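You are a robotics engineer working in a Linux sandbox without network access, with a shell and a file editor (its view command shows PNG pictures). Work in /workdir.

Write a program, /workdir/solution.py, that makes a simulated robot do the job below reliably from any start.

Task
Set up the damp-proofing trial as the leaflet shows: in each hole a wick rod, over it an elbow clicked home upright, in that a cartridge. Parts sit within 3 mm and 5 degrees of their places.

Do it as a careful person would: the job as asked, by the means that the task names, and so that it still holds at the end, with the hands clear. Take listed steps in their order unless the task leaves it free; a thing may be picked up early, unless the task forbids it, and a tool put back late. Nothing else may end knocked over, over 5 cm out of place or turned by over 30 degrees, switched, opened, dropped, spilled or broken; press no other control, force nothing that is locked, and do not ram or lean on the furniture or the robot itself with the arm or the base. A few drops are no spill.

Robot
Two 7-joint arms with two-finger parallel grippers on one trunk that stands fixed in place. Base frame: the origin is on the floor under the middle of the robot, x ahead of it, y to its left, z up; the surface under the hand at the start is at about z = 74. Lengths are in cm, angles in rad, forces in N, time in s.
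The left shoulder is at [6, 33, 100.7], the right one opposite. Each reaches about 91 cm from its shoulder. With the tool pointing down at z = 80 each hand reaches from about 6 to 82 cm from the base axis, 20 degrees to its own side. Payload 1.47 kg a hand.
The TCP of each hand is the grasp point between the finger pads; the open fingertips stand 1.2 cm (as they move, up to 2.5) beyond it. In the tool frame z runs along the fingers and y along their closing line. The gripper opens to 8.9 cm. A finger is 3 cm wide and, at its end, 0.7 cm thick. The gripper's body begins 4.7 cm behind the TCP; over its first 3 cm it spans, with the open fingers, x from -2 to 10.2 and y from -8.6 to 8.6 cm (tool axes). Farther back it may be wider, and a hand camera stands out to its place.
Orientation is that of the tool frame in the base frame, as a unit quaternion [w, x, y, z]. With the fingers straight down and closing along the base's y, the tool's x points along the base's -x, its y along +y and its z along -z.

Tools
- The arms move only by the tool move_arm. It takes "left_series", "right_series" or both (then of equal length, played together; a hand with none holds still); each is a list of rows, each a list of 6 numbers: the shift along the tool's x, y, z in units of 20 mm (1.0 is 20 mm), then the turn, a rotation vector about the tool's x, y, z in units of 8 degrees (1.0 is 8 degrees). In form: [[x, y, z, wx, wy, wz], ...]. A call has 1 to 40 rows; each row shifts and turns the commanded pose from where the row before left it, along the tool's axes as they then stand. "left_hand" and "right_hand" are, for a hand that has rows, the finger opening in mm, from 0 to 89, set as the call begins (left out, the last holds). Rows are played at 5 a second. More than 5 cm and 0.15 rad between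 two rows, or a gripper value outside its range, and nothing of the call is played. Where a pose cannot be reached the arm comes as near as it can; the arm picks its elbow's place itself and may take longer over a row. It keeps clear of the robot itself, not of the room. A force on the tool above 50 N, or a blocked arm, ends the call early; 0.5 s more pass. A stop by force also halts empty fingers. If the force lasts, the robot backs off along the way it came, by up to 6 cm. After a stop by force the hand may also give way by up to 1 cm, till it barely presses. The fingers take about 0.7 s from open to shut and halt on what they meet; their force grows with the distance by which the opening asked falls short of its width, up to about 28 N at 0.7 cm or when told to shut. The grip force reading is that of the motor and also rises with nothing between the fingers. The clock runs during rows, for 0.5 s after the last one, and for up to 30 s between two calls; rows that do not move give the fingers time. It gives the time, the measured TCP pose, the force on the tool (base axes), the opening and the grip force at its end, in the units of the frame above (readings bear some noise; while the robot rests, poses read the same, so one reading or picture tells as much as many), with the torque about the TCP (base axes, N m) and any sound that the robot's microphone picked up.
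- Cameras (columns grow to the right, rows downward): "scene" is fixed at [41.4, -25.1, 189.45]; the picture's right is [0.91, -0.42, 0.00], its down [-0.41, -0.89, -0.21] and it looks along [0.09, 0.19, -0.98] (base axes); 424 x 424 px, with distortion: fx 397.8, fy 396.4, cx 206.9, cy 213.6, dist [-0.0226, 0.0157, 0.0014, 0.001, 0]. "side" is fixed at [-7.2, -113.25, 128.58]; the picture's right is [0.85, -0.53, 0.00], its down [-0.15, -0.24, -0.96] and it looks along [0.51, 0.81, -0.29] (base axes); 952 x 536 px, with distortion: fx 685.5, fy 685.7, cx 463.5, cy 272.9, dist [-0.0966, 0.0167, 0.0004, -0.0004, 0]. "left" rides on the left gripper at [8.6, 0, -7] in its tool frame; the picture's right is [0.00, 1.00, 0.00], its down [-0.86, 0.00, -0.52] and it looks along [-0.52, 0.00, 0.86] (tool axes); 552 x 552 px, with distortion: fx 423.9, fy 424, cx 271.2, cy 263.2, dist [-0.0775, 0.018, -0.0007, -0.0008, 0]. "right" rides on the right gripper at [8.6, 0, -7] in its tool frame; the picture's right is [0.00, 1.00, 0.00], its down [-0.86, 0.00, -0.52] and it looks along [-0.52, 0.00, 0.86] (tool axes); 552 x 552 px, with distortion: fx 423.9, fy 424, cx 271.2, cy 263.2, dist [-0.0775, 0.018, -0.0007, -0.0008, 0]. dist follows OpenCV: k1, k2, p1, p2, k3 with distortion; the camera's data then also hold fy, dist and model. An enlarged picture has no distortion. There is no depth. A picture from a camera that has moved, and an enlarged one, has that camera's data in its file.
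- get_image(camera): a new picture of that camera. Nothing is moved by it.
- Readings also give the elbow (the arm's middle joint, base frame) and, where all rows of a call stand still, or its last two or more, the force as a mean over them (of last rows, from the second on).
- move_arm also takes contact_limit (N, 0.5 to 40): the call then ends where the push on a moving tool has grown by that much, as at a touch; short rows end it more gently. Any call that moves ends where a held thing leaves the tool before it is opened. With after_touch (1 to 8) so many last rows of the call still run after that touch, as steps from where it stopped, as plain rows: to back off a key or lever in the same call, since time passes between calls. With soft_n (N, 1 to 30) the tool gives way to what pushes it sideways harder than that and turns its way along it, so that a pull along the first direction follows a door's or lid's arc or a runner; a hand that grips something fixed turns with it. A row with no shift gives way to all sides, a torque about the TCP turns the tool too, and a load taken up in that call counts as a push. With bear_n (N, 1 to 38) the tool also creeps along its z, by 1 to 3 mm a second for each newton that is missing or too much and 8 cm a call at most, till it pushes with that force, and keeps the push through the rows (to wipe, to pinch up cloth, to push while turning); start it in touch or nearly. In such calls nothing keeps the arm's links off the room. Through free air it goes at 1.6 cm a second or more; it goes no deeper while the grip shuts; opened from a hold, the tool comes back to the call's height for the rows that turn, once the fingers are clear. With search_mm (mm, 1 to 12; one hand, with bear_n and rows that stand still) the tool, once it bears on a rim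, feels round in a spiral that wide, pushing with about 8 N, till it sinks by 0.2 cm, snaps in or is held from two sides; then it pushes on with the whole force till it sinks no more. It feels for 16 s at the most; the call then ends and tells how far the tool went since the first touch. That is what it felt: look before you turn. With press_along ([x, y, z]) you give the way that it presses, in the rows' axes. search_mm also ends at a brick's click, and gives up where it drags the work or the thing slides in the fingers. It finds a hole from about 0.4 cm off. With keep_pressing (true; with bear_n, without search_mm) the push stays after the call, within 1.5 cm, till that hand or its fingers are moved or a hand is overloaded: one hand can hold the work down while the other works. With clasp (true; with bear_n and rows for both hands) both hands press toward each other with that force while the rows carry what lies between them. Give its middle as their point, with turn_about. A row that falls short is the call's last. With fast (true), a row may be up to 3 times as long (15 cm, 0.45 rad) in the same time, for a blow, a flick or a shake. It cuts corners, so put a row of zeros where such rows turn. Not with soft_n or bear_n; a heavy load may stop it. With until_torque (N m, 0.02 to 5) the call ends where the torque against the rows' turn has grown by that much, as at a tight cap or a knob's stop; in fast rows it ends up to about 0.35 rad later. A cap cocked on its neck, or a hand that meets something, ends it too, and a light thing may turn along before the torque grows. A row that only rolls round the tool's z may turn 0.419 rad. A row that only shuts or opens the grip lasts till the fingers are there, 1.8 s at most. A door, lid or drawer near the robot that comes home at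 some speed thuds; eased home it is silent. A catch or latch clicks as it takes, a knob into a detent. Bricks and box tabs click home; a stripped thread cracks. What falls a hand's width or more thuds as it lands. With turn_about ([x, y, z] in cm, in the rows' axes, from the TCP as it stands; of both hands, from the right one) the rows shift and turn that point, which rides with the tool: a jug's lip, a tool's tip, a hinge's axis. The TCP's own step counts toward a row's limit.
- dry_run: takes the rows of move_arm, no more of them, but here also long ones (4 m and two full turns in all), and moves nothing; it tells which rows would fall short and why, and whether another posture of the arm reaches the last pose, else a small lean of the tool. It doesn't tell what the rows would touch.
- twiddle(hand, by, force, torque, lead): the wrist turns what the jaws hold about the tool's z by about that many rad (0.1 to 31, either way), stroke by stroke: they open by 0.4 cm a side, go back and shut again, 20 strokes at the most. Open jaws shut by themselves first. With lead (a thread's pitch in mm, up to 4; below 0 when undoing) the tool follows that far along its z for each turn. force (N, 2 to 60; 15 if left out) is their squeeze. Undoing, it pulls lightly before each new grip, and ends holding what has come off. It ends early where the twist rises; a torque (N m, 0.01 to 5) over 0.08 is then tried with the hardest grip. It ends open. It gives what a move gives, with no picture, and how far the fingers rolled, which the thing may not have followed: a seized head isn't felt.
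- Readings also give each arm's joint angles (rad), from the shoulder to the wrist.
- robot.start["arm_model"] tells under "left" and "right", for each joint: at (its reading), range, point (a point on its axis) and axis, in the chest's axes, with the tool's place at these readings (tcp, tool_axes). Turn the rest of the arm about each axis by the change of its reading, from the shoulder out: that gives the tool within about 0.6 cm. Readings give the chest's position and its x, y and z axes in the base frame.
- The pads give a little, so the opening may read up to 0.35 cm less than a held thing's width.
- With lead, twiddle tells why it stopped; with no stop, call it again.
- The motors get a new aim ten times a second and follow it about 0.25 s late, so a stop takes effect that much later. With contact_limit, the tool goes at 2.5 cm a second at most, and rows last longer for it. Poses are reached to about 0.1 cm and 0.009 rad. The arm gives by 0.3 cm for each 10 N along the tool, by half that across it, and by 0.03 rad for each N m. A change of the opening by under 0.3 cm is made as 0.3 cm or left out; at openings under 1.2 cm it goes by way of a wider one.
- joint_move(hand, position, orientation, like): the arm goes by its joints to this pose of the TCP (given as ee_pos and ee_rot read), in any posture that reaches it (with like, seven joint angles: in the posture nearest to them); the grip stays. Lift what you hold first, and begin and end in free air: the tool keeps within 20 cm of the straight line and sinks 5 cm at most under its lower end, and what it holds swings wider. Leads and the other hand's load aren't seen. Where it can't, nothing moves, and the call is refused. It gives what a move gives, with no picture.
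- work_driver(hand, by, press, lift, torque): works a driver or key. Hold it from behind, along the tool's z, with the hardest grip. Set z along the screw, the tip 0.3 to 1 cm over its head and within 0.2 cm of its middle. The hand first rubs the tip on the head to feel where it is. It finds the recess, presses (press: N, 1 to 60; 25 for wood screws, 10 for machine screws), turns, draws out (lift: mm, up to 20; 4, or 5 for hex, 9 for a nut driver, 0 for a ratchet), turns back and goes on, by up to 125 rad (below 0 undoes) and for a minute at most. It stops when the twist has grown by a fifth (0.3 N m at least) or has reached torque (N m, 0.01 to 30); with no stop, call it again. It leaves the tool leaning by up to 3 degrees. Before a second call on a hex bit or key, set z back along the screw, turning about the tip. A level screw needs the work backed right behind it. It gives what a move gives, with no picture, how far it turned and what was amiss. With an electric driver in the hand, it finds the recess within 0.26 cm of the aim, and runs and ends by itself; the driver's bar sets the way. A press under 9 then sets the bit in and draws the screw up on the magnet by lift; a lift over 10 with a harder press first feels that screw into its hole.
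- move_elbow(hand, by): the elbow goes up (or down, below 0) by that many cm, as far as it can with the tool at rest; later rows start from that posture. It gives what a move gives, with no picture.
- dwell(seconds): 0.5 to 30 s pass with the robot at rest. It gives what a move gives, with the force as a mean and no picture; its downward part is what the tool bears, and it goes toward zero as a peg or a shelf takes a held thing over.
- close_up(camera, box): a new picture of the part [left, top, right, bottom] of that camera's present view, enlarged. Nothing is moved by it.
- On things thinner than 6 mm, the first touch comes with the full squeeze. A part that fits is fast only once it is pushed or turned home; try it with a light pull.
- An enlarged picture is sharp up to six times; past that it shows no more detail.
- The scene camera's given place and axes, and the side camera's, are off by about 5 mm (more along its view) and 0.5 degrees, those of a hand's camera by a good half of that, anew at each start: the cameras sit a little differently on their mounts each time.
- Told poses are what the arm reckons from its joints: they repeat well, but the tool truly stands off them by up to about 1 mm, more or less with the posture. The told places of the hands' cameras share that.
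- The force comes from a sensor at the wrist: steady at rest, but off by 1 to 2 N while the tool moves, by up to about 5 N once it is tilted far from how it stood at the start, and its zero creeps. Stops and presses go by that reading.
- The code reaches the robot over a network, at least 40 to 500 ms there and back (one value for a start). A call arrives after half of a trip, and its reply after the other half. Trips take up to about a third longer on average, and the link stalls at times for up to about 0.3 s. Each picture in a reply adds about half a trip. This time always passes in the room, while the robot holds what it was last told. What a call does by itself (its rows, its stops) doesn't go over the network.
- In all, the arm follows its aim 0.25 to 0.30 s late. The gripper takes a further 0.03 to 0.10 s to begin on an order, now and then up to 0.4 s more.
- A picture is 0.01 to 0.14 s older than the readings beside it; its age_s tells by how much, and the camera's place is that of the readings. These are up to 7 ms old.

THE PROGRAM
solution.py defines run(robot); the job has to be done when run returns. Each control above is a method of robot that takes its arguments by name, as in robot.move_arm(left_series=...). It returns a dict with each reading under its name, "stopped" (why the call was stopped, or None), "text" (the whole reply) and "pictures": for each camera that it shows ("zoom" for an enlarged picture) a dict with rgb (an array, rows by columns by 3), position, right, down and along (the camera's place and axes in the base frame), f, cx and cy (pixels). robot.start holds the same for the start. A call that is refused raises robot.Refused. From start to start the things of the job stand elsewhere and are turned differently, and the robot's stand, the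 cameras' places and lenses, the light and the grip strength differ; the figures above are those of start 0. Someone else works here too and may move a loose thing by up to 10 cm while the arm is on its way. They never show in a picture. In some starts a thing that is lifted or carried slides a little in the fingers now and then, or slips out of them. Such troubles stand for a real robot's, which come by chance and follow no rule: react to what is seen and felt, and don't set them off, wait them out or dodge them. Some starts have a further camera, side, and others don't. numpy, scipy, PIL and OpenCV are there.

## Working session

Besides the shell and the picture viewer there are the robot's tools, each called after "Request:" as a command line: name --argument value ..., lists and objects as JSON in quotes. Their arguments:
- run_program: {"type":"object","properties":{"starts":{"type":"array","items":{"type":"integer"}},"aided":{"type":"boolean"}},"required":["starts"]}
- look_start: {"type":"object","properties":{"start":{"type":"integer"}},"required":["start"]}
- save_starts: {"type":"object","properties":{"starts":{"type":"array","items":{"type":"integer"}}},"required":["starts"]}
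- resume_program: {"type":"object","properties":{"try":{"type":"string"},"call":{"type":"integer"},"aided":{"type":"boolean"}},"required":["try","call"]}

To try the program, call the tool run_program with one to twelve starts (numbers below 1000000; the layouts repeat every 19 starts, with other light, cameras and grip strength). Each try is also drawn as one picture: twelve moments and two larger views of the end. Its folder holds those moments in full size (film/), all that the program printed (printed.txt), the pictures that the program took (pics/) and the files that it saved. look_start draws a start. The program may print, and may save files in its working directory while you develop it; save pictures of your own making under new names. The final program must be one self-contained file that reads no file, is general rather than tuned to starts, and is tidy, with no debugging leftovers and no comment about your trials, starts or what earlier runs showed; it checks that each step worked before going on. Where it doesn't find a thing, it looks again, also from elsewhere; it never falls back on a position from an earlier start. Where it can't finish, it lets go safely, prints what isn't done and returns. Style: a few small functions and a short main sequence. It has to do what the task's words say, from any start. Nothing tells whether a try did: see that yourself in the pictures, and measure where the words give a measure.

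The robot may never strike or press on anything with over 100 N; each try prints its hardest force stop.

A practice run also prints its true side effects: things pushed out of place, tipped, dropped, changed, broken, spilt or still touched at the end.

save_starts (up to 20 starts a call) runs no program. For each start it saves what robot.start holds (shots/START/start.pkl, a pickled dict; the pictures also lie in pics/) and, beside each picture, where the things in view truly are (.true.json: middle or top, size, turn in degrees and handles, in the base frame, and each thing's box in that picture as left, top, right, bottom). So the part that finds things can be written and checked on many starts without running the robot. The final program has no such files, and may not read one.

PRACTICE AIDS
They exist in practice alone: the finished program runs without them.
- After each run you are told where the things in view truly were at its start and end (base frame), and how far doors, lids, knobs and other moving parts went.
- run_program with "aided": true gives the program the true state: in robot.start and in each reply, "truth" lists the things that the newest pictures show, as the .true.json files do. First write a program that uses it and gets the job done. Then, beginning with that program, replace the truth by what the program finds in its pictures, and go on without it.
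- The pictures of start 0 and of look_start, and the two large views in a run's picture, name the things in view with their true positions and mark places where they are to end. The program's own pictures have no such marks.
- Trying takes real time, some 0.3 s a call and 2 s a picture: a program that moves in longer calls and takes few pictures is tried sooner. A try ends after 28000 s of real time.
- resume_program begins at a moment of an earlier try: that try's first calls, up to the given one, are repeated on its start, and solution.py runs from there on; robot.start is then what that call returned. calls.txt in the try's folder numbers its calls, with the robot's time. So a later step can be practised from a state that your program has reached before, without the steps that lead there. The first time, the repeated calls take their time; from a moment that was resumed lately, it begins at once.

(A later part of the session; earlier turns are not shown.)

```bash
cd /workdir && ls && wc -l src/*.py
```

```text
base.py
build.py
cam.py
data.py
dbg.py
kin.py
mont.py
pics
runs
seg.py
shots
shots.py
solution.py
src
start0
t1.py
t10.py
t11.py
t12.py
t13.py
t14.py
t15.py
t16.py
t17.py
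t18.py
t19.py
t2.py
t20.py
t21.py
t22.py
t23.py
t24.py
t25.py
t26.py
t27.py
t3.py
t4.py
t5.py
t6.py
t7.py
t8.py
t9.py
truth.py
v
walls.py
   91 src/a_geom.py
   95 src/b_shapes.py
  143 src/c_view.py
   25 src/collect.py
   58 src/d_kinds.py
  220 src/e_bench.py
  212 src/f_arm.py
  217 src/g_plan.py
  112 src/h_moves.py
  279 src/i_job.py
   64 src/kin_tmp.py
 1516 total
```

```bash
cd /workdir && cat src/a_geom.py src/b_shapes.py src/c_view.py src/d_kinds.py
```

```text
"""Damp-proofing trial: a wick rod, an elbow and a cartridge in each hole of the wall."""
import collections
import contextlib
import functools
import itertools

import cv2
import numpy as np
from scipy.spatial.transform import Rotation


# ---------------------------------------------------------------- poses (4 x 4, cm, degrees)

def frame(position=(0, 0, 0), turn=None):
    pose = np.eye(4)
    pose[:3, 3] = position
    if turn is not None:
        pose[:3, :3] = turn
    return pose


def shift(x=0.0, y=0.0, z=0.0):
    return frame((x, y, z))


def spin(axis, degrees):
    return frame(turn=Rotation.from_euler(axis, degrees, degrees=True).as_matrix())


def twist(vector):
    """The pose made of a shift and a rotation vector."""
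    return frame(vector[:3], cv2.Rodrigues(np.asarray(vector[3:], float))[0])


def inverse(pose):
    return frame(-pose[:3, :3].T @ pose[:3, 3], pose[:3, :3].T)


def place(pose, points):
    return np.asarray(points, float) @ pose[:3, :3].T + pose[:3, 3]


def turn_between(a, b):
    """Rotation vector, in base axes, that takes pose a's axes to pose b's."""
    return Rotation.from_matrix(b[:3, :3] @ a[:3, :3].T).as_rotvec()


def distance(a, b):
    return float(np.linalg.norm(a[:3, 3] - b[:3, 3]))


def angle(a, b):
    return float(np.degrees(np.linalg.norm(turn_between(a, b))))


def heading(vector):
    return float(np.degrees(np.arctan2(vector[1], vector[0])))


def wrapped(degrees):
    return (degrees + 180) % 360 - 180


def raised(pose, by):
    return shift(z=by) @ pose


def hand_pose(position=(0, 0, 0), yaw=0.0, tilt=0.0):
    """Fingers down and tilted forward toward the yaw's direction; the camera trails behind."""
    return frame(position) @ spin("z", yaw) @ spin("y", 180 - tilt)


def between(a, b, step=3.0, roll=0.0):
    """Poses on the straight way from a to b; roll adds whole turns about the vertical."""
    turn = turn_between(a, b)
    total = np.linalg.norm(turn + (0, 0, 2 * np.pi * roll)) + 0.3 * abs(roll)
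    count = int(np.ceil(max(1, distance(a, b) / step, total / 0.13)))
    way = []
    for part in np.arange(1, count + 1) / count:
        axes = spin("z", 360 * roll * part) @ twist(np.r_[0, 0, 0, turn * part]) @ a
        way.append(frame(a[:3, 3] + part * (b[:3, 3] - a[:3, 3]), axes[:3, :3]))
    return way


def rows_along(start, way):
    rows = []
    for before, after in zip([start] + way, way):
        step = inverse(before) @ after
        turn = Rotation.from_matrix(step[:3, :3]).as_rotvec(degrees=True)
        rows.append(np.r_[step[:3, 3] / 2, turn / 8].tolist())
    return rows


# ---------------------------------------------------------------- shapes

class Solid:
    """A convex piece of a shape: its corners, and the box or cylinder that wraps them."""

    def __init__(self, pose, corners, half, radius, colour):
        self.pose, self.half, self.radius, self.colour = pose, np.array(half), radius, colour
        self.corners = place(pose, corners)

    def gap(self, points):
        """Distance of points from the solid, below zero inside it."""
        beyond = np.abs(place(inverse(self.pose), points)) - self.half
        across = np.hypot(*np.maximum(beyond[:, :2], 0).T) + np.minimum(beyond[:, :2].max(1), 0) - self.radius
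        outside = np.hypot(np.maximum(across, 0), np.maximum(beyond[:, 2], 0))
        return outside + np.minimum(np.maximum(across, beyond[:, 2]), 0)

    def skin(self, step):
        """Points spread over the surface."""
        spans = [np.linspace(-h, h, int(np.ceil(2 * h / step)) + 1) for h in self.half]
        if self.radius:
            local = [(*(self.radius * way), z) for way in circle(8) for z in spans[2]]
        else:
            local = [p for p in itertools.product(*spans) if np.any(np.abs(p) >= self.half)]
        return place(self.pose, local)


def gaps(shape, pose, points):
    """Distance of each point from a shape."""
    local = place(inverse(pose), points)
    return np.min([solid.gap(local) for solid in shape], 0)


def circle(count):
    turns = np.linspace(0, 2 * np.pi, count, endpoint=False)
    return np.c_[np.cos(turns), np.sin(turns)]


def box(xs, ys, zs, colour=None):
    spans = np.array([xs, ys, zs], float)
    half = np.abs(spans[:, 1] - spans[:, 0]) / 2
    return Solid(frame(spans.mean(1)), half * list(itertools.product((-1, 1), repeat=3)), half, 0, colour)


def drum(pose, profile, colour):
    """A turned solid about the pose's z; the profile lists heights with their radii."""
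    low, high = profile[0][0], profile[-1][0]
    corners = [(*(radius * way), z - (low + high) / 2) for z, radius in profile for way in circle(40)]
    radius = max(radius for _, radius in profile)
    return Solid(pose @ shift(z=(low + high) / 2), corners, (0, 0, (high - low) / 2), radius, colour)


ALONG_X = spin("y", 90)
ROD = [drum(ALONG_X, [(-5.7, 0.46), (-5.52, 0.6), (5.52, 0.6), (5.7, 0.46)], "pale")]
ELBOW = [box((-1.355, 4.65), (-1.17, 1.17), (-1.16, 1.16), "blue"),
         drum(frame(), [(1.16, 1.36), (3.91, 1.36)], "blue"),
         drum(ALONG_X, [(4.65, 1.02), (5.78, 1.02), (5.93, 0.87)], "blue")]
CARTRIDGE = [drum(frame(), [(3.3, 1.1), (4.28, 2.1), (14.24, 2.1), (14.47, 1.93)], "label"),
             drum(frame(), [(0, 0.72), (0.4, 1.03), (3.3, 1.03)], "red")]
REST = [box((-4, 4), (-11.5, 11.5), (0, 0.7), "tan"),
        box((-3.9, -2.9), (-11.5, 11.5), (0.7, 1.7), "tan"),
        box((2.9, 3.9), (-11.5, 11.5), (0.7, 1.7), "tan")]
RACK, RACK_FLOOR = [box((-16.5, 16.5), (-3, 3), (0, 2.8), "tan")], 0.35

TABLE_Z = 74.0
WALL = [box((0.1, 10.3), (-27.62, 27.62), (0, 14), "red")]
LEAFLET_STAND = [box((23, 50), (-25, 25), (0, 13)), box((26, 50), (-23, 23), (13, 24)), box((32, 50), (-23, 23), (24, 42))]
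HOLES = [shift(0, y, 7) for y in (-20, -10, 0, 10, 20)]
MOUTHS = [[drum(hole @ shift(0.19, 0, 0.09) @ spin("y", 85.5), [(0, 1.09), (0.01, 1.09)], "dark")] for hole in HOLES]


def fingers(gap, layers):
    """Both fingers, from layers of half width, span outward from the pad and span back from the tip."""
    tip = fingertip(gap)
    return [box((-half, half), (side * (gap / 2 + inner), side * (gap / 2 + outer)), (tip - far, tip - near), "dark")
            for side in (-1, 1) for half, inner, outer, near, far in layers]


def fingertip(gap):
    """How far the fingertips stand beyond the TCP."""
    return np.sqrt(5.5 ** 2 - (gap / 2 - 0.9) ** 2) - 3.11


PADS = [(1.405, -0.02, 0.165, 0.07, 4.1), (1.49, 0.165, 0.765, 0, 4.2), (0.95, 0.5, 1.27, 1.09, 4.2)]
LINKS = [(1.7, 0, 1.9, 3.5, 8), (1.7, 0, 3.5, 4.3, 8), (1.2, 0, 5.1, 5.2, 10)]
PALM = [box((-2.1, 2.1), (-5.5, 5.5), (-7.9, -4.7)), box((-6.4, 4.2), (-6, 6), (-22, -7.9)),
        box((7.3, 10.5), (-1.6, 1.6), (-10, -5.9)), box((2, 9), (-1.2, 1.2), (-13.5, -8.8))]


@functools.lru_cache(None)
def hand_skin(gap):
    """Points all over the gripper at this opening."""
    return np.vstack([solid.skin(1.0) for solid in fingers(gap, PADS)]
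                     + [solid.skin(2.2) for solid in fingers(gap, LINKS) + PALM])


# ---------------------------------------------------------------- pictures

def ramp(values, low, high):
    return np.clip((values - low) / (high - low), 0, 1)


def tones(rgb):
    """Red against green, blue against green, and lightness, all as logarithms."""
    logs = np.log(cv2.GaussianBlur(rgb.astype(np.float32), (0, 0), 0.9) + 8)
    return logs[..., 0] - logs[..., 1], logs[..., 2] - logs[..., 1], logs[..., 1]


def colour_cast(pictures):
    """How a camera tints things, judged by the teal table top."""
    warm, cool, light = tones(np.vstack([picture["rgb"] for picture in pictures]))
    teal = (warm < np.percentile(warm, 15) + 0.06) & (cool < 0.22) & (light > 3.9)
    return np.median(warm[teal]) + 0.2, np.median(cool[teal]) - 0.02


def colour_maps(rgb, cast):
    """For each colour, how well every pixel has it."""
    warm, cool, light = tones(rgb)
    warm, cool = warm - cast[0], cool - cast[1]
    blue, red = ramp(cool, 0.14, 0.28), ramp(warm, 0.2, 0.32)
    teal = ramp(-warm, 0.06, 0.13) * (1 - blue)
    lit = light[(teal > 0.5) & (light > 3.7)]
    light = light - np.percentile(lit if lit.size > 3000 else light, 65)
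    wood = ramp(-cool, 0.12, 0.22) * ramp(light, -0.6, -0.3) * (1 - red)
    grey = (1 - np.maximum(teal, blue)) * ramp(cool, -0.22, -0.12) * (1 - ramp(warm, 0.08, 0.16))
    pale, grey = grey * ramp(light, -0.3, 0.3), grey * ramp(light, -0.6, -0.3)
    return {"blue": blue, "red": red, "teal": teal, "wood": wood, "tan": ramp(-cool, 0.08, 0.18),
            "dark": -1.5 * light, "pale": pale, "grey": grey, "label": np.maximum(grey, blue)}


def camera_pose(picture):
    return frame(picture["position"], np.transpose([picture["right"], picture["down"], picture["along"]]))


class View:
    """A picture without distortion, sorted by colour, with the place it was taken from."""

    def __init__(self, picture, pose, cast):
        self.pose = pose
        self.lens = np.array([[picture["f"], 0, picture["cx"]],
                              [0, picture.get("fy", picture["f"]), picture["cy"]], [0, 0, 1]])
        rgb = cv2.undistort(picture["rgb"], self.lens, np.array(picture.get("dist", np.zeros(5)), float))
        self.rgb = cv2.GaussianBlur(rgb.astype(np.float32), (0, 0), 0.7)
        self.colours = colour_maps(rgb, cast)
        self.hidden, self.sizes, self.blockers = np.zeros(rgb.shape[:2], bool), None, None

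    def project(self, points):
        local = place(inverse(self.pose), points) @ self.lens.T
        return local[..., :2] / np.maximum(local[..., 2:], 0.5)

    def spot(self, pixel, height):
        """Where the ray through a pixel meets a level plane."""
        ray = self.pose[:3, :3] @ np.linalg.solve(self.lens, (*pixel, 1))
        return self.pose[:3, 3] + ray * (height - self.pose[2, 3]) / min(ray[2], -0.05)

    def read(self, image, pixels, outside=0):
        """An image's values at an array of pixels."""
        pixels = np.asarray(pixels, np.float32)
        return cv2.remap(np.asarray(image, np.float32), pixels[..., 0], pixels[..., 1], cv2.INTER_LINEAR,
                         borderValue=(outside,) * 3)

    def cover(self, shape, pose, grow=0):
        """The pixels that a shape covers."""
        mask = np.zeros(self.hidden.shape, np.uint8)
        for solid in shape:
            hull = cv2.convexHull(np.round(self.project(place(pose, solid.corners))).astype(np.int32))
            cv2.fillConvexPoly(mask, hull, 1)
            if grow:
                cv2.polylines(mask, [hull], True, 1, 2 * grow)
        return mask > 0

    def outline(self, solid, pose):
        """Points along a solid's outline, with their outward directions in the picture."""
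        corners = place(pose, solid.corners)
        pixels = self.project(corners)
        order = cv2.convexHull(pixels.astype(np.float32), returnPoints=False)[:, 0]
        sides = pixels[np.roll(order, -1)] - pixels[order]
        lengths = np.linalg.norm(sides, axis=1) + 1e-6
        along = np.arange(1.5, lengths.sum(), max(3, lengths.sum() / 500))
        side = np.searchsorted(np.cumsum(lengths), along)
        rest = ((np.cumsum(lengths)[side] - along) / lengths[side])[:, None]
        points = rest * corners[order][side] + (1 - rest) * corners[np.roll(order, -1)][side]
        return points, sides[side][:, ::-1] * (1, -1) / lengths[side, None]

    def edges(self, shape, pose, reach, hidden):
        """For the visible outline points: point, direction, distance to the picture's edge, its strength."""
        steps = np.arange(-reach - 2, reach + 2.1, 0.5)
        found = [np.zeros((0, 7))]
        for solid in shape:
            points, normals = self.outline(solid, pose)
            if not len(points):
                continue
            pixels = self.project(points)[:, None] + steps[:, None] * normals[:, None]
            covered = self.cover([other for other in shape if other is not solid], pose)
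            seen = self.read(hidden, pixels, 1)[:, 2 * reach:2 * reach + 9].max(1) < 0.5
            seen &= self.read(covered, pixels)[:, 2 * reach + 7] < 0.5
            if self.blockers:
                rays = points + np.linspace(0.03, 0.6, 20)[:, None, None] * (self.pose[:3, 3] - points)
                seen &= gaps(*self.blockers, rays.reshape(-1, 3)).reshape(20, -1).min(0) > 0.04
            colour, rgb = self.read(self.colours[solid.colour], pixels), self.read(self.rgb, pixels)
            drop = np.clip(colour[:, :-8] - colour[:, 8:], 0, 1) * (self.read(hidden, pixels, 1)[:, 4:-4] < 0.5)
            slope = np.linalg.norm(rgb[:, 5:-3] - rgb[:, 3:-5], axis=2)
            score = drop * slope * np.exp(-(steps[4:-4] / reach) ** 2)
            best = score.argmax(1)
            near = (np.abs(np.arange(score.shape[1]) - best[:, None]) <= 3) * slope ** 3 + 1e-9
            strength = drop[np.arange(len(best)), best] * ramp(slope[np.arange(len(best)), best], 2, 8)
            found.append(np.c_[points, normals, near @ steps[4:-4] / near.sum(1), strength][seen])
        return np.split(np.vstack(found), [3, 5, 6], axis=1)


def fit(shapes, pose, views, freedom, pivot=None, reaches=(10, 6, 4, 3, 3)):
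    """Move shapes until their outlines lie on the pictures' edges; gives the pose and the share that does.

    The freedom tells how far they may shift along and turn about the pivot's axes. Views come with hidden pixels.
    """
    pivot = frame(pose[:3, 3]) if pivot is None else pivot
    scale, moved, share = np.r_[freedom[:3], np.radians(freedom[3:])], np.zeros(6), 0.0
    for reach in reaches:
        now = pivot @ twist(moved * scale) @ inverse(pivot) @ pose
        rows = []
        for (view, hidden), shape in itertools.product(views, shapes):
            points, normals, offsets, strengths = view.edges(shape, now, reach, hidden)
            local = place(inverse(view.pose), points)
            pull = np.c_[normals, -np.sum(normals * local[:, :2], 1) / local[:, 2]] * view.lens[0, 0] / local[:, 2:]
            pull = pull @ view.pose[:3, :3].T @ pivot[:3, :3]
            rows.append(np.c_[pull, np.cross(place(inverse(pivot), points), pull), offsets, strengths])
        rows = np.vstack(rows)
        if len(rows) < 10:
            return pose, 0.0
        slopes, offsets, strengths = rows[:, :6] * scale, rows[:, 6], rows[:, 7]
        step = np.zeros(6)
        for width in np.geomspace(reach, reach / 4, 6):
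            weighted = slopes.T * strengths / (1 + ((offsets - slopes @ step) / width) ** 2) ** 2 / reach
            step = np.linalg.solve(weighted @ slopes + np.eye(6), weighted @ offsets - moved)
        moved += step
        share = float(np.mean((np.abs(offsets - slopes @ step) < 2) & (strengths > 0.25)))
    return pivot @ twist(moved * scale) @ inverse(pivot) @ pose, share


# ---------------------------------------------------------------- the kinds of things

class Kind:
    """What is known beforehand about one kind of thing."""

    def __init__(self, name, shape, colour, girth, postures):
        self.name, self.shape, self.colour, self.girth, self.count = name, shape, colour, girth, 1
        self.skin = np.vstack([solid.skin(1.0) for solid in shape])
        self.middle = (self.skin.min(0) + self.skin.max(0)) / 2
        self.bulk = np.vstack([self.skin, 0.7 * self.middle + 0.3 * self.skin])
        self.size = np.ptp(self.skin, axis=0).max()
        self.restings = [shift(z=TABLE_Z) @ spin("z", yaw) @ posture for posture, yaws in postures for yaw in yaws]


class Part(Kind):
    """A kind of thing that goes into the wall: where it sits, from where it comes and how it may be held."""

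    def __init__(self, name, shape, girth, postures, seat, way_in, turns, force, slack, back, grips):
        super().__init__(name, shape, shape[0].colour, girth, postures)
        self.count, self.seat, self.way_in, self.grips = len(HOLES), seat, np.array(way_in, float), grips
        self.force, self.slack, self.back = force, slack, back
        self.turns = [spin("z", yaw) for yaw in turns]


class Grip:
    """A point between the fingertips, laid on a point of the part; across is its place along their width."""

    def __init__(self, width, point, tilt, across=0.0, yaw=0.0, cost=0.0, final=True):
        self.width, self.cost, self.final = width, cost, final
        self.pose = hand_pose(point, yaw, tilt) @ shift(across, 0, -fingertip(width))


HALF_TURN, FULL_TURN = range(0, 180, 6), range(0, 360, 15)
rack = Kind("rack", RACK, "wood", 1.8, [(frame(), HALF_TURN)])
rest = Kind("wick rest", REST, "wood", 1.0, [(frame(), HALF_TURN)])
rod = Part(
    "wick rod", ROD, 0.4, [(shift(z=0.6), HALF_TURN), (shift(z=2.0), HALF_TURN)],
    seat=shift(2.92), way_in=(10.8, 0, 0), turns=(0, 180), force=10, slack=0.5, back=(-5.7, 0, 0),
    grips=[Grip(1.2, (x, 0, z), tilt, 1.49, cost=abs(tilt - 12) / 30 + z + abs(x - 0.9) / 4)
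           for x in (0.9, -0.5, -2.5) for z in (-0.75, -0.4) for tilt in (12, 4, 24)])
elbow = Part(
    "elbow", ELBOW, 0.8, [(shift(z=1.175), FULL_TURN), (shift(z=1.2) @ spin("x", 87), FULL_TURN),
                          (shift(z=1.2) @ spin("x", -87), FULL_TURN), (shift(z=1.3) @ spin("y", -90), FULL_TURN)],
    seat=shift(-4.65), way_in=(6.2, 0, 0), turns=(0,), force=34, slack=0.7, back=(-1.35, 0, -0.3),
    grips=[Grip(2.35, (4.1, 0, -0.7), 4, 1.49)]
    + [Grip(2.7, (0, 0, 1.7), 0, yaw=yaw, cost=1, final=False) for yaw in range(0, 360, 30)]
    + [Grip(2.7, (0, 0, 2.5), tilt, yaw=yaw, cost=2, final=False) for yaw in (-90, 90) for tilt in (-45, 45)]
    + [Grip(2.35, (2.0, 0, 0.2), tilt, yaw=yaw, cost=2, final=False) for yaw, tilt in ((0, -45), (180, 45))])
cartridge = Part(
    "cartridge", CARTRIDGE, 1.5, [(frame(), [0]), (shift(z=2.1) @ ALONG_X, FULL_TURN)],
    seat=shift(-4.65, 0, 1.2), way_in=(0, 0, -5.5), turns=FULL_TURN, force=34, slack=1.5, back=(0, 0, 14.5),
    grips=[Grip(4.2, (np.sin(np.radians(tilt)), 0, height - np.cos(np.radians(tilt))), tilt, cost=abs(tilt) / 60 + cost)
           for height, cost, tilts in ((11.7, 0, (0, 15, -15, 30, -33, 45, 60)), (9.0, 0.1, (45, 60)), (12.9, 0.6, (15, -15)))
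           for tilt in tilts])
END_GRIP = Grip(1.2, (-3.9, 0, -0.6), 4, 1.49)
PARTS = (rod, elbow, cartridge)
```

```bash
cd /workdir && cat src/e_bench.py
```

```text
# ---------------------------------------------------------------- what stands on the table

ON_TABLE = (1, 1, 0.02, 0.05, 0.05, 8)
Sight = collections.namedtuple("Sight", "pose match filled shown away")


class Thing:
    def __init__(self, kind, pose, seen_from=np.inf):
        self.kind, self.pose, self.seen_from = kind, pose, seen_from
        self.hole, self.match, self.setbacks, self.failed_grasps = None, 1.0, 0, []

    def middle(self):
        return place(self.pose, self.kind.middle)


def overhead(views, colour, height):
    """A map of a colour on a level plane: one cell for each square centimetre of GROUND."""
    points = np.dstack([GROUND, np.full(GROUND.shape[:2], height)])
    return sum(view.read(view.colours[colour] * ~view.hidden, view.project(points)) for view in views)


GROUND = np.dstack(np.meshgrid(np.arange(0, 121.0), np.arange(-100, 101.0), indexing="ij"))


def find_wall(views):
    """The pose of the middle of the wall's front foot, or None."""
    votes = np.minimum(*[np.clip(overhead(views, "red", z) - overhead(views, "teal", z), -1, 1)
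                         for z in (TABLE_Z + 1, TABLE_Z + 13.5)])
    guesses = []
    for yaw in range(-45, 46, 3):
        stamp = np.zeros((61, 61), np.float32)
        footprint = place(spin("z", yaw), WALL[0].corners - (5, 0, 0))[:, 1::-1]
        cv2.fillConvexPoly(stamp, cv2.convexHull(np.round(0.96 * footprint + 30).astype(np.int32)), 1)
        score = cv2.filter2D(votes, -1, stamp / stamp.sum(), borderType=cv2.BORDER_CONSTANT)
        guesses.append((score.max(), *GROUND[np.unravel_index(score.argmax(), score.shape)], yaw))
    score, x, y, yaw = max(guesses)
    pose, share = fit([WALL], shift(x, y, TABLE_Z) @ spin("z", yaw) @ shift(-5), [(view, view.hidden) for view in views],
                      (3, 3, 0.01, 0.01, 0.01, 5), reaches=(20, 12, 8, 5, 3))
    return pose if score > 0.5 and share > 0.3 else None


def find_table(views):
    """The outline of the table top."""
    teal = cv2.morphologyEx((overhead(views, "teal", TABLE_Z) > 0.7).astype(np.uint8), cv2.MORPH_OPEN, np.ones((5, 5)))
    count, labels, stats, middles = cv2.connectedComponentsWithStats(teal)
    ours = [n for n in range(1, count) if stats[n, cv2.CC_STAT_AREA] > 60 and abs(middles[n, 0] - 100) < 60]
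    return cv2.convexHull(GROUND[np.isin(labels, ours)].astype(np.float32))


class Bench:
    """The wall, the table and every thing on it, kept up to date from pictures."""

    def __init__(self, wall, table):
        self.wall, self.table, self.things = wall, table, []

    def all(self, kind):
        return [thing for thing in self.things if thing.kind is kind]

    def loose(self, kind):
        return [thing for thing in self.all(kind) if thing.hole is None]

    def missing(self):
        return sum(max(0, kind.count - len(self.all(kind))) for kind in PARTS)

    def inland(self, point):
        """How far a point lies from the table's edge."""
        return cv2.pointPolygonTest(self.table, (float(point[0]), float(point[1])), True)

    def room(self, poses, skin, ignore=()):
        """The least distance, up to 3 cm, between a moving skin and the wall or the things."""
        points, least = np.vstack([place(pose, skin) for pose in poses]), 3.0
        standing = [(thing.kind.shape, thing.pose) for thing in self.things if thing not in ignore]
        for shape, pose in [(WALL, self.wall), (LEAFLET_STAND, self.wall)] + standing:
            corners = place(pose, np.vstack([solid.corners for solid in shape]))
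            near = points[np.all((points > corners.min(0) - least) & (points < corners.max(0) + least), 1)]
            if len(near):
                least = min(least, gaps(shape, pose, near).min())
        return min(least, 2 * (points[:, 2].min() - TABLE_Z))

    def hiding(self, view, kind, pose, itself=None):
        """The pixels where something else stands in front of a thing."""
        eye, hidden = view.pose[:3, 3], view.hidden.copy()
        away = np.linalg.norm(place(pose, kind.middle) - eye)
        for other in self.things:
            nearer = np.linalg.norm(other.middle() - eye) < away or kind.colour == "wood"
            if other is not itself and other.kind.colour != "wood" and nearer:
                hidden |= view.cover(other.kind.shape, other.pose, 3)
        sight = eye + np.linspace(0.3, 0.93, 15)[:, None, None] * (place(pose, kind.skin[::3]) - eye)
        if gaps(WALL, self.wall, sight.reshape(-1, 3)).min() < -0.3:
            hidden |= view.cover(WALL, self.wall, 4)
        return hidden

    def examine(self, view, kind, pose, itself=None):
        """Fit a thing to a picture."""
        hidden, freedom = self.hiding(view, kind, pose, itself), ON_TABLE
        shown = view.read(~hidden, view.project(place(pose, kind.skin))[None]).mean()
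        if shown < 0.2:
            return Sight(pose, 0.0, 0.0, shown, np.inf)
        if kind is cartridge and pose[2, 2] > 0.9:
            freedom = (*freedom[:5], 0.01)
            pose = raised(pose, TABLE_Z + RACK_FLOOR * self.carries(rack, pose[:3, 3]) - pose[2, 3])
        pose, share = fit([kind.shape], pose, [(view, hidden)], freedom, frame(place(pose, kind.middle)))
        area = view.cover(kind.shape[:1], pose) & ~hidden
        colour = view.colours[kind.colour]
        if kind.colour == "wood":
            colour, share = np.maximum(colour, view.colours["pale"]) - view.colours["teal"], 1.5 * share
        filled = colour[area].mean() if area.any() else 0.0
        away = np.linalg.norm(place(pose, kind.middle) - view.pose[:3, 3]) / shown ** 2
        return Sight(pose, min(share, filled), filled, shown, away)

    def observe(self, views):
        """Follow the known things in pictures, forget those that are gone and add new ones."""
        for kind, view in itertools.product((rack, rest, cartridge, elbow, rod), views):
            for thing in self.loose(kind):
                if thing in self.things:
                    self.follow(view, thing)
            self.discover(view, kind)

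    def follow(self, view, thing):
        kind, sight = thing.kind, self.examine(view, thing.kind, thing.pose, thing)
        closer = sight.away < 1.2 * thing.seen_from
        if kind in PARTS and sight.shown > 0.8 and sight.match < (0.92 if closer else 0.4):
            evidence, girth = self.unexplained(view, kind, thing)
            girth *= view.cover(kind.shape, thing.pose)
            if girth.max() > kind.girth:
                sight = self.identify(view, kind, girth, evidence, max(0.62, sight.match + 0.05), thing) or sight
        if sight.match > 0.6 and (closer or sight.shown > 0.9 and distance(sight.pose, thing.pose) > 0.8):
            thing.pose, thing.seen_from = sight.pose, sight.away
            for double in self.overlapping(kind, thing.pose, thing):
                self.things.remove(double)
        if sight.shown > 0.6:
            thing.match = sight.match
            gone = sight.match < 0.4 and sight.filled < (0.6 if sight.shown > 0.85 else 0.3)
            if gone or not self.possible(kind, thing.pose):
                self.things.remove(thing)

    def unexplained(self, view, kind, itself=None):
        """How well each pixel shows a kind's colour with no known thing there, and how deep it lies in such a patch."""
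        known = view.hidden | view.cover(LEAFLET_STAND, self.wall, 3)
        for thing in self.things:
            if thing is not itself and (thing.kind.colour != "wood" or kind.colour == "wood"):
                known |= view.cover(thing.kind.shape, thing.pose, 3)
        colour = view.colours[kind.colour]
        evidence = (colour - view.colours["teal"] if kind.colour == "wood" else 2 * colour - 1) * ~known
        return evidence, cv2.distanceTransform((evidence > 0.2).astype(np.uint8), cv2.DIST_L2, 3) * self.pixel_size(view)

    def discover(self, view, kind):
        """Try to explain each patch of a kind's colour that no known thing accounts for."""
        evidence, girth = self.unexplained(view, kind)
        for _ in range(12):
            if girth.max() < kind.girth:
                break
            sight = self.identify(view, kind, girth, evidence, 0.62 if len(self.all(kind)) < kind.count else 0.8)
            seed = cv2.minMaxLoc(girth)[3]
            cv2.circle(girth, seed, int(max(2.0, 2 * kind.girth) / self.pixel_size(view)[seed[::-1]]), 0, -1)
            if sight:
                self.things.append(Thing(kind, sight.pose, sight.away))
                explained = view.cover(kind.shape, sight.pose, 3)
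                evidence[explained], girth[explained] = 0, 0

    def pixel_size(self, view):
        """The width of each pixel on the table, in cm; nothing where it does not show the table."""
        if view.sizes is None:
            rows, columns = np.indices(view.hidden.shape)
            fall = np.dstack([columns, rows, np.ones_like(rows)]) @ (view.pose[:3, :3] @ np.linalg.inv(view.lens))[2]
            sizes = (view.pose[2, 3] - TABLE_Z) / np.maximum(-fall, 0.05) / view.lens[0, 0]
            points = [(*corner, z) for corner in self.table[:, 0] for z in (TABLE_Z, TABLE_Z + 10)]
            over_table = view.cover([Solid(frame(), points, (0, 0, 0), 0, None)], frame())
            view.sizes = (sizes * (sizes < 0.2) * over_table).astype(np.float32)
        return view.sizes

    def identify(self, view, kind, girth, evidence, needed, itself=None):
        """The sight of a thing that best explains the thickest patch, if any matches well enough."""
        best, guesses = None, guess_poses(view, kind, np.array(cv2.minMaxLoc(girth)[3]), evidence)
        for pose in itertools.islice(filter(functools.partial(self.possible, kind), guesses), 4):
            sight = self.examine(view, kind, pose, itself)
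            plausible = self.possible(kind, sight.pose) and not self.overlapping(kind, sight.pose, itself)
            if sight.match > needed and sight.shown > (0.3 if kind is cartridge else 0.55) and plausible:
                best, needed = sight, sight.match + 0.05
        return best

    def overlapping(self, kind, pose, itself=None):
        """The known things of a kind that already fill some of this room."""
        near = [other for other in self.loose(kind) if other is not itself and distance(other.pose, pose) < kind.size]
        return [other for other in near if gaps(kind.shape, other.pose, place(pose, kind.bulk)).min() < -0.3]

    def carries(self, kind, point):
        """Whether a point lies over a thing of this kind."""
        return any(gaps(kind.shape, thing.pose, [(*point[:2], TABLE_Z)]).min() < 0.5 for thing in self.all(kind))

    def possible(self, kind, pose):
        """Whether a thing could rest like this."""
        middle, skin = place(pose, kind.middle), place(pose, kind.skin)
        if self.inland(middle) < 0.5 or gaps(WALL + LEAFLET_STAND, self.wall, skin).min() < -1:
            return False
        if kind is rod and self.all(rest):
            return self.carries(rest, middle) == (middle[2] > TABLE_Z + 1.3)
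        return True


def guess_poses(view, kind, seed, evidence):
    """Resting poses of a thing that cover a pixel, those that agree best with the evidence first."""
    away = np.linalg.norm(view.spot(seed, TABLE_Z + kind.middle[2]) - view.pose[:3, 3])
    scale = 44 * away / (kind.size * view.lens[0, 0])
    lens = np.float32([[scale, 0, 64 - scale * seed[0]], [0, scale, 64 - scale * seed[1]]])
    window = cv2.warpAffine(cv2.GaussianBlur(evidence, (0, 0), 0.4 / scale), lens, (129, 129))
    guesses = []
    for resting in kind.restings:
        middle, pixel = place(resting, kind.middle), seed
        for _ in range(2):
            pose, stamp = frame(view.spot(pixel, middle[2]) - middle) @ resting, np.zeros((65, 65), np.float32)
            for solid in kind.shape:
                corners = 8 * (scale * (view.project(place(pose, solid.corners)) - pixel) + 32)
                cv2.fillConvexPoly(stamp, cv2.convexHull(corners.astype(np.int32)), 1, shift=3)
            score = cv2.matchTemplate(window, stamp, cv2.TM_CCORR) - 1e4 * (1 - stamp[::-1, ::-1])
            pixel = seed + (np.array(cv2.minMaxLoc(score)[3]) - 32) / scale
        guesses.append((-score.max(), frame(view.spot(pixel, middle[2]) - middle) @ resting))
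    return [pose for _, pose in sorted(guesses, key=lambda guess: guess[0])]
```

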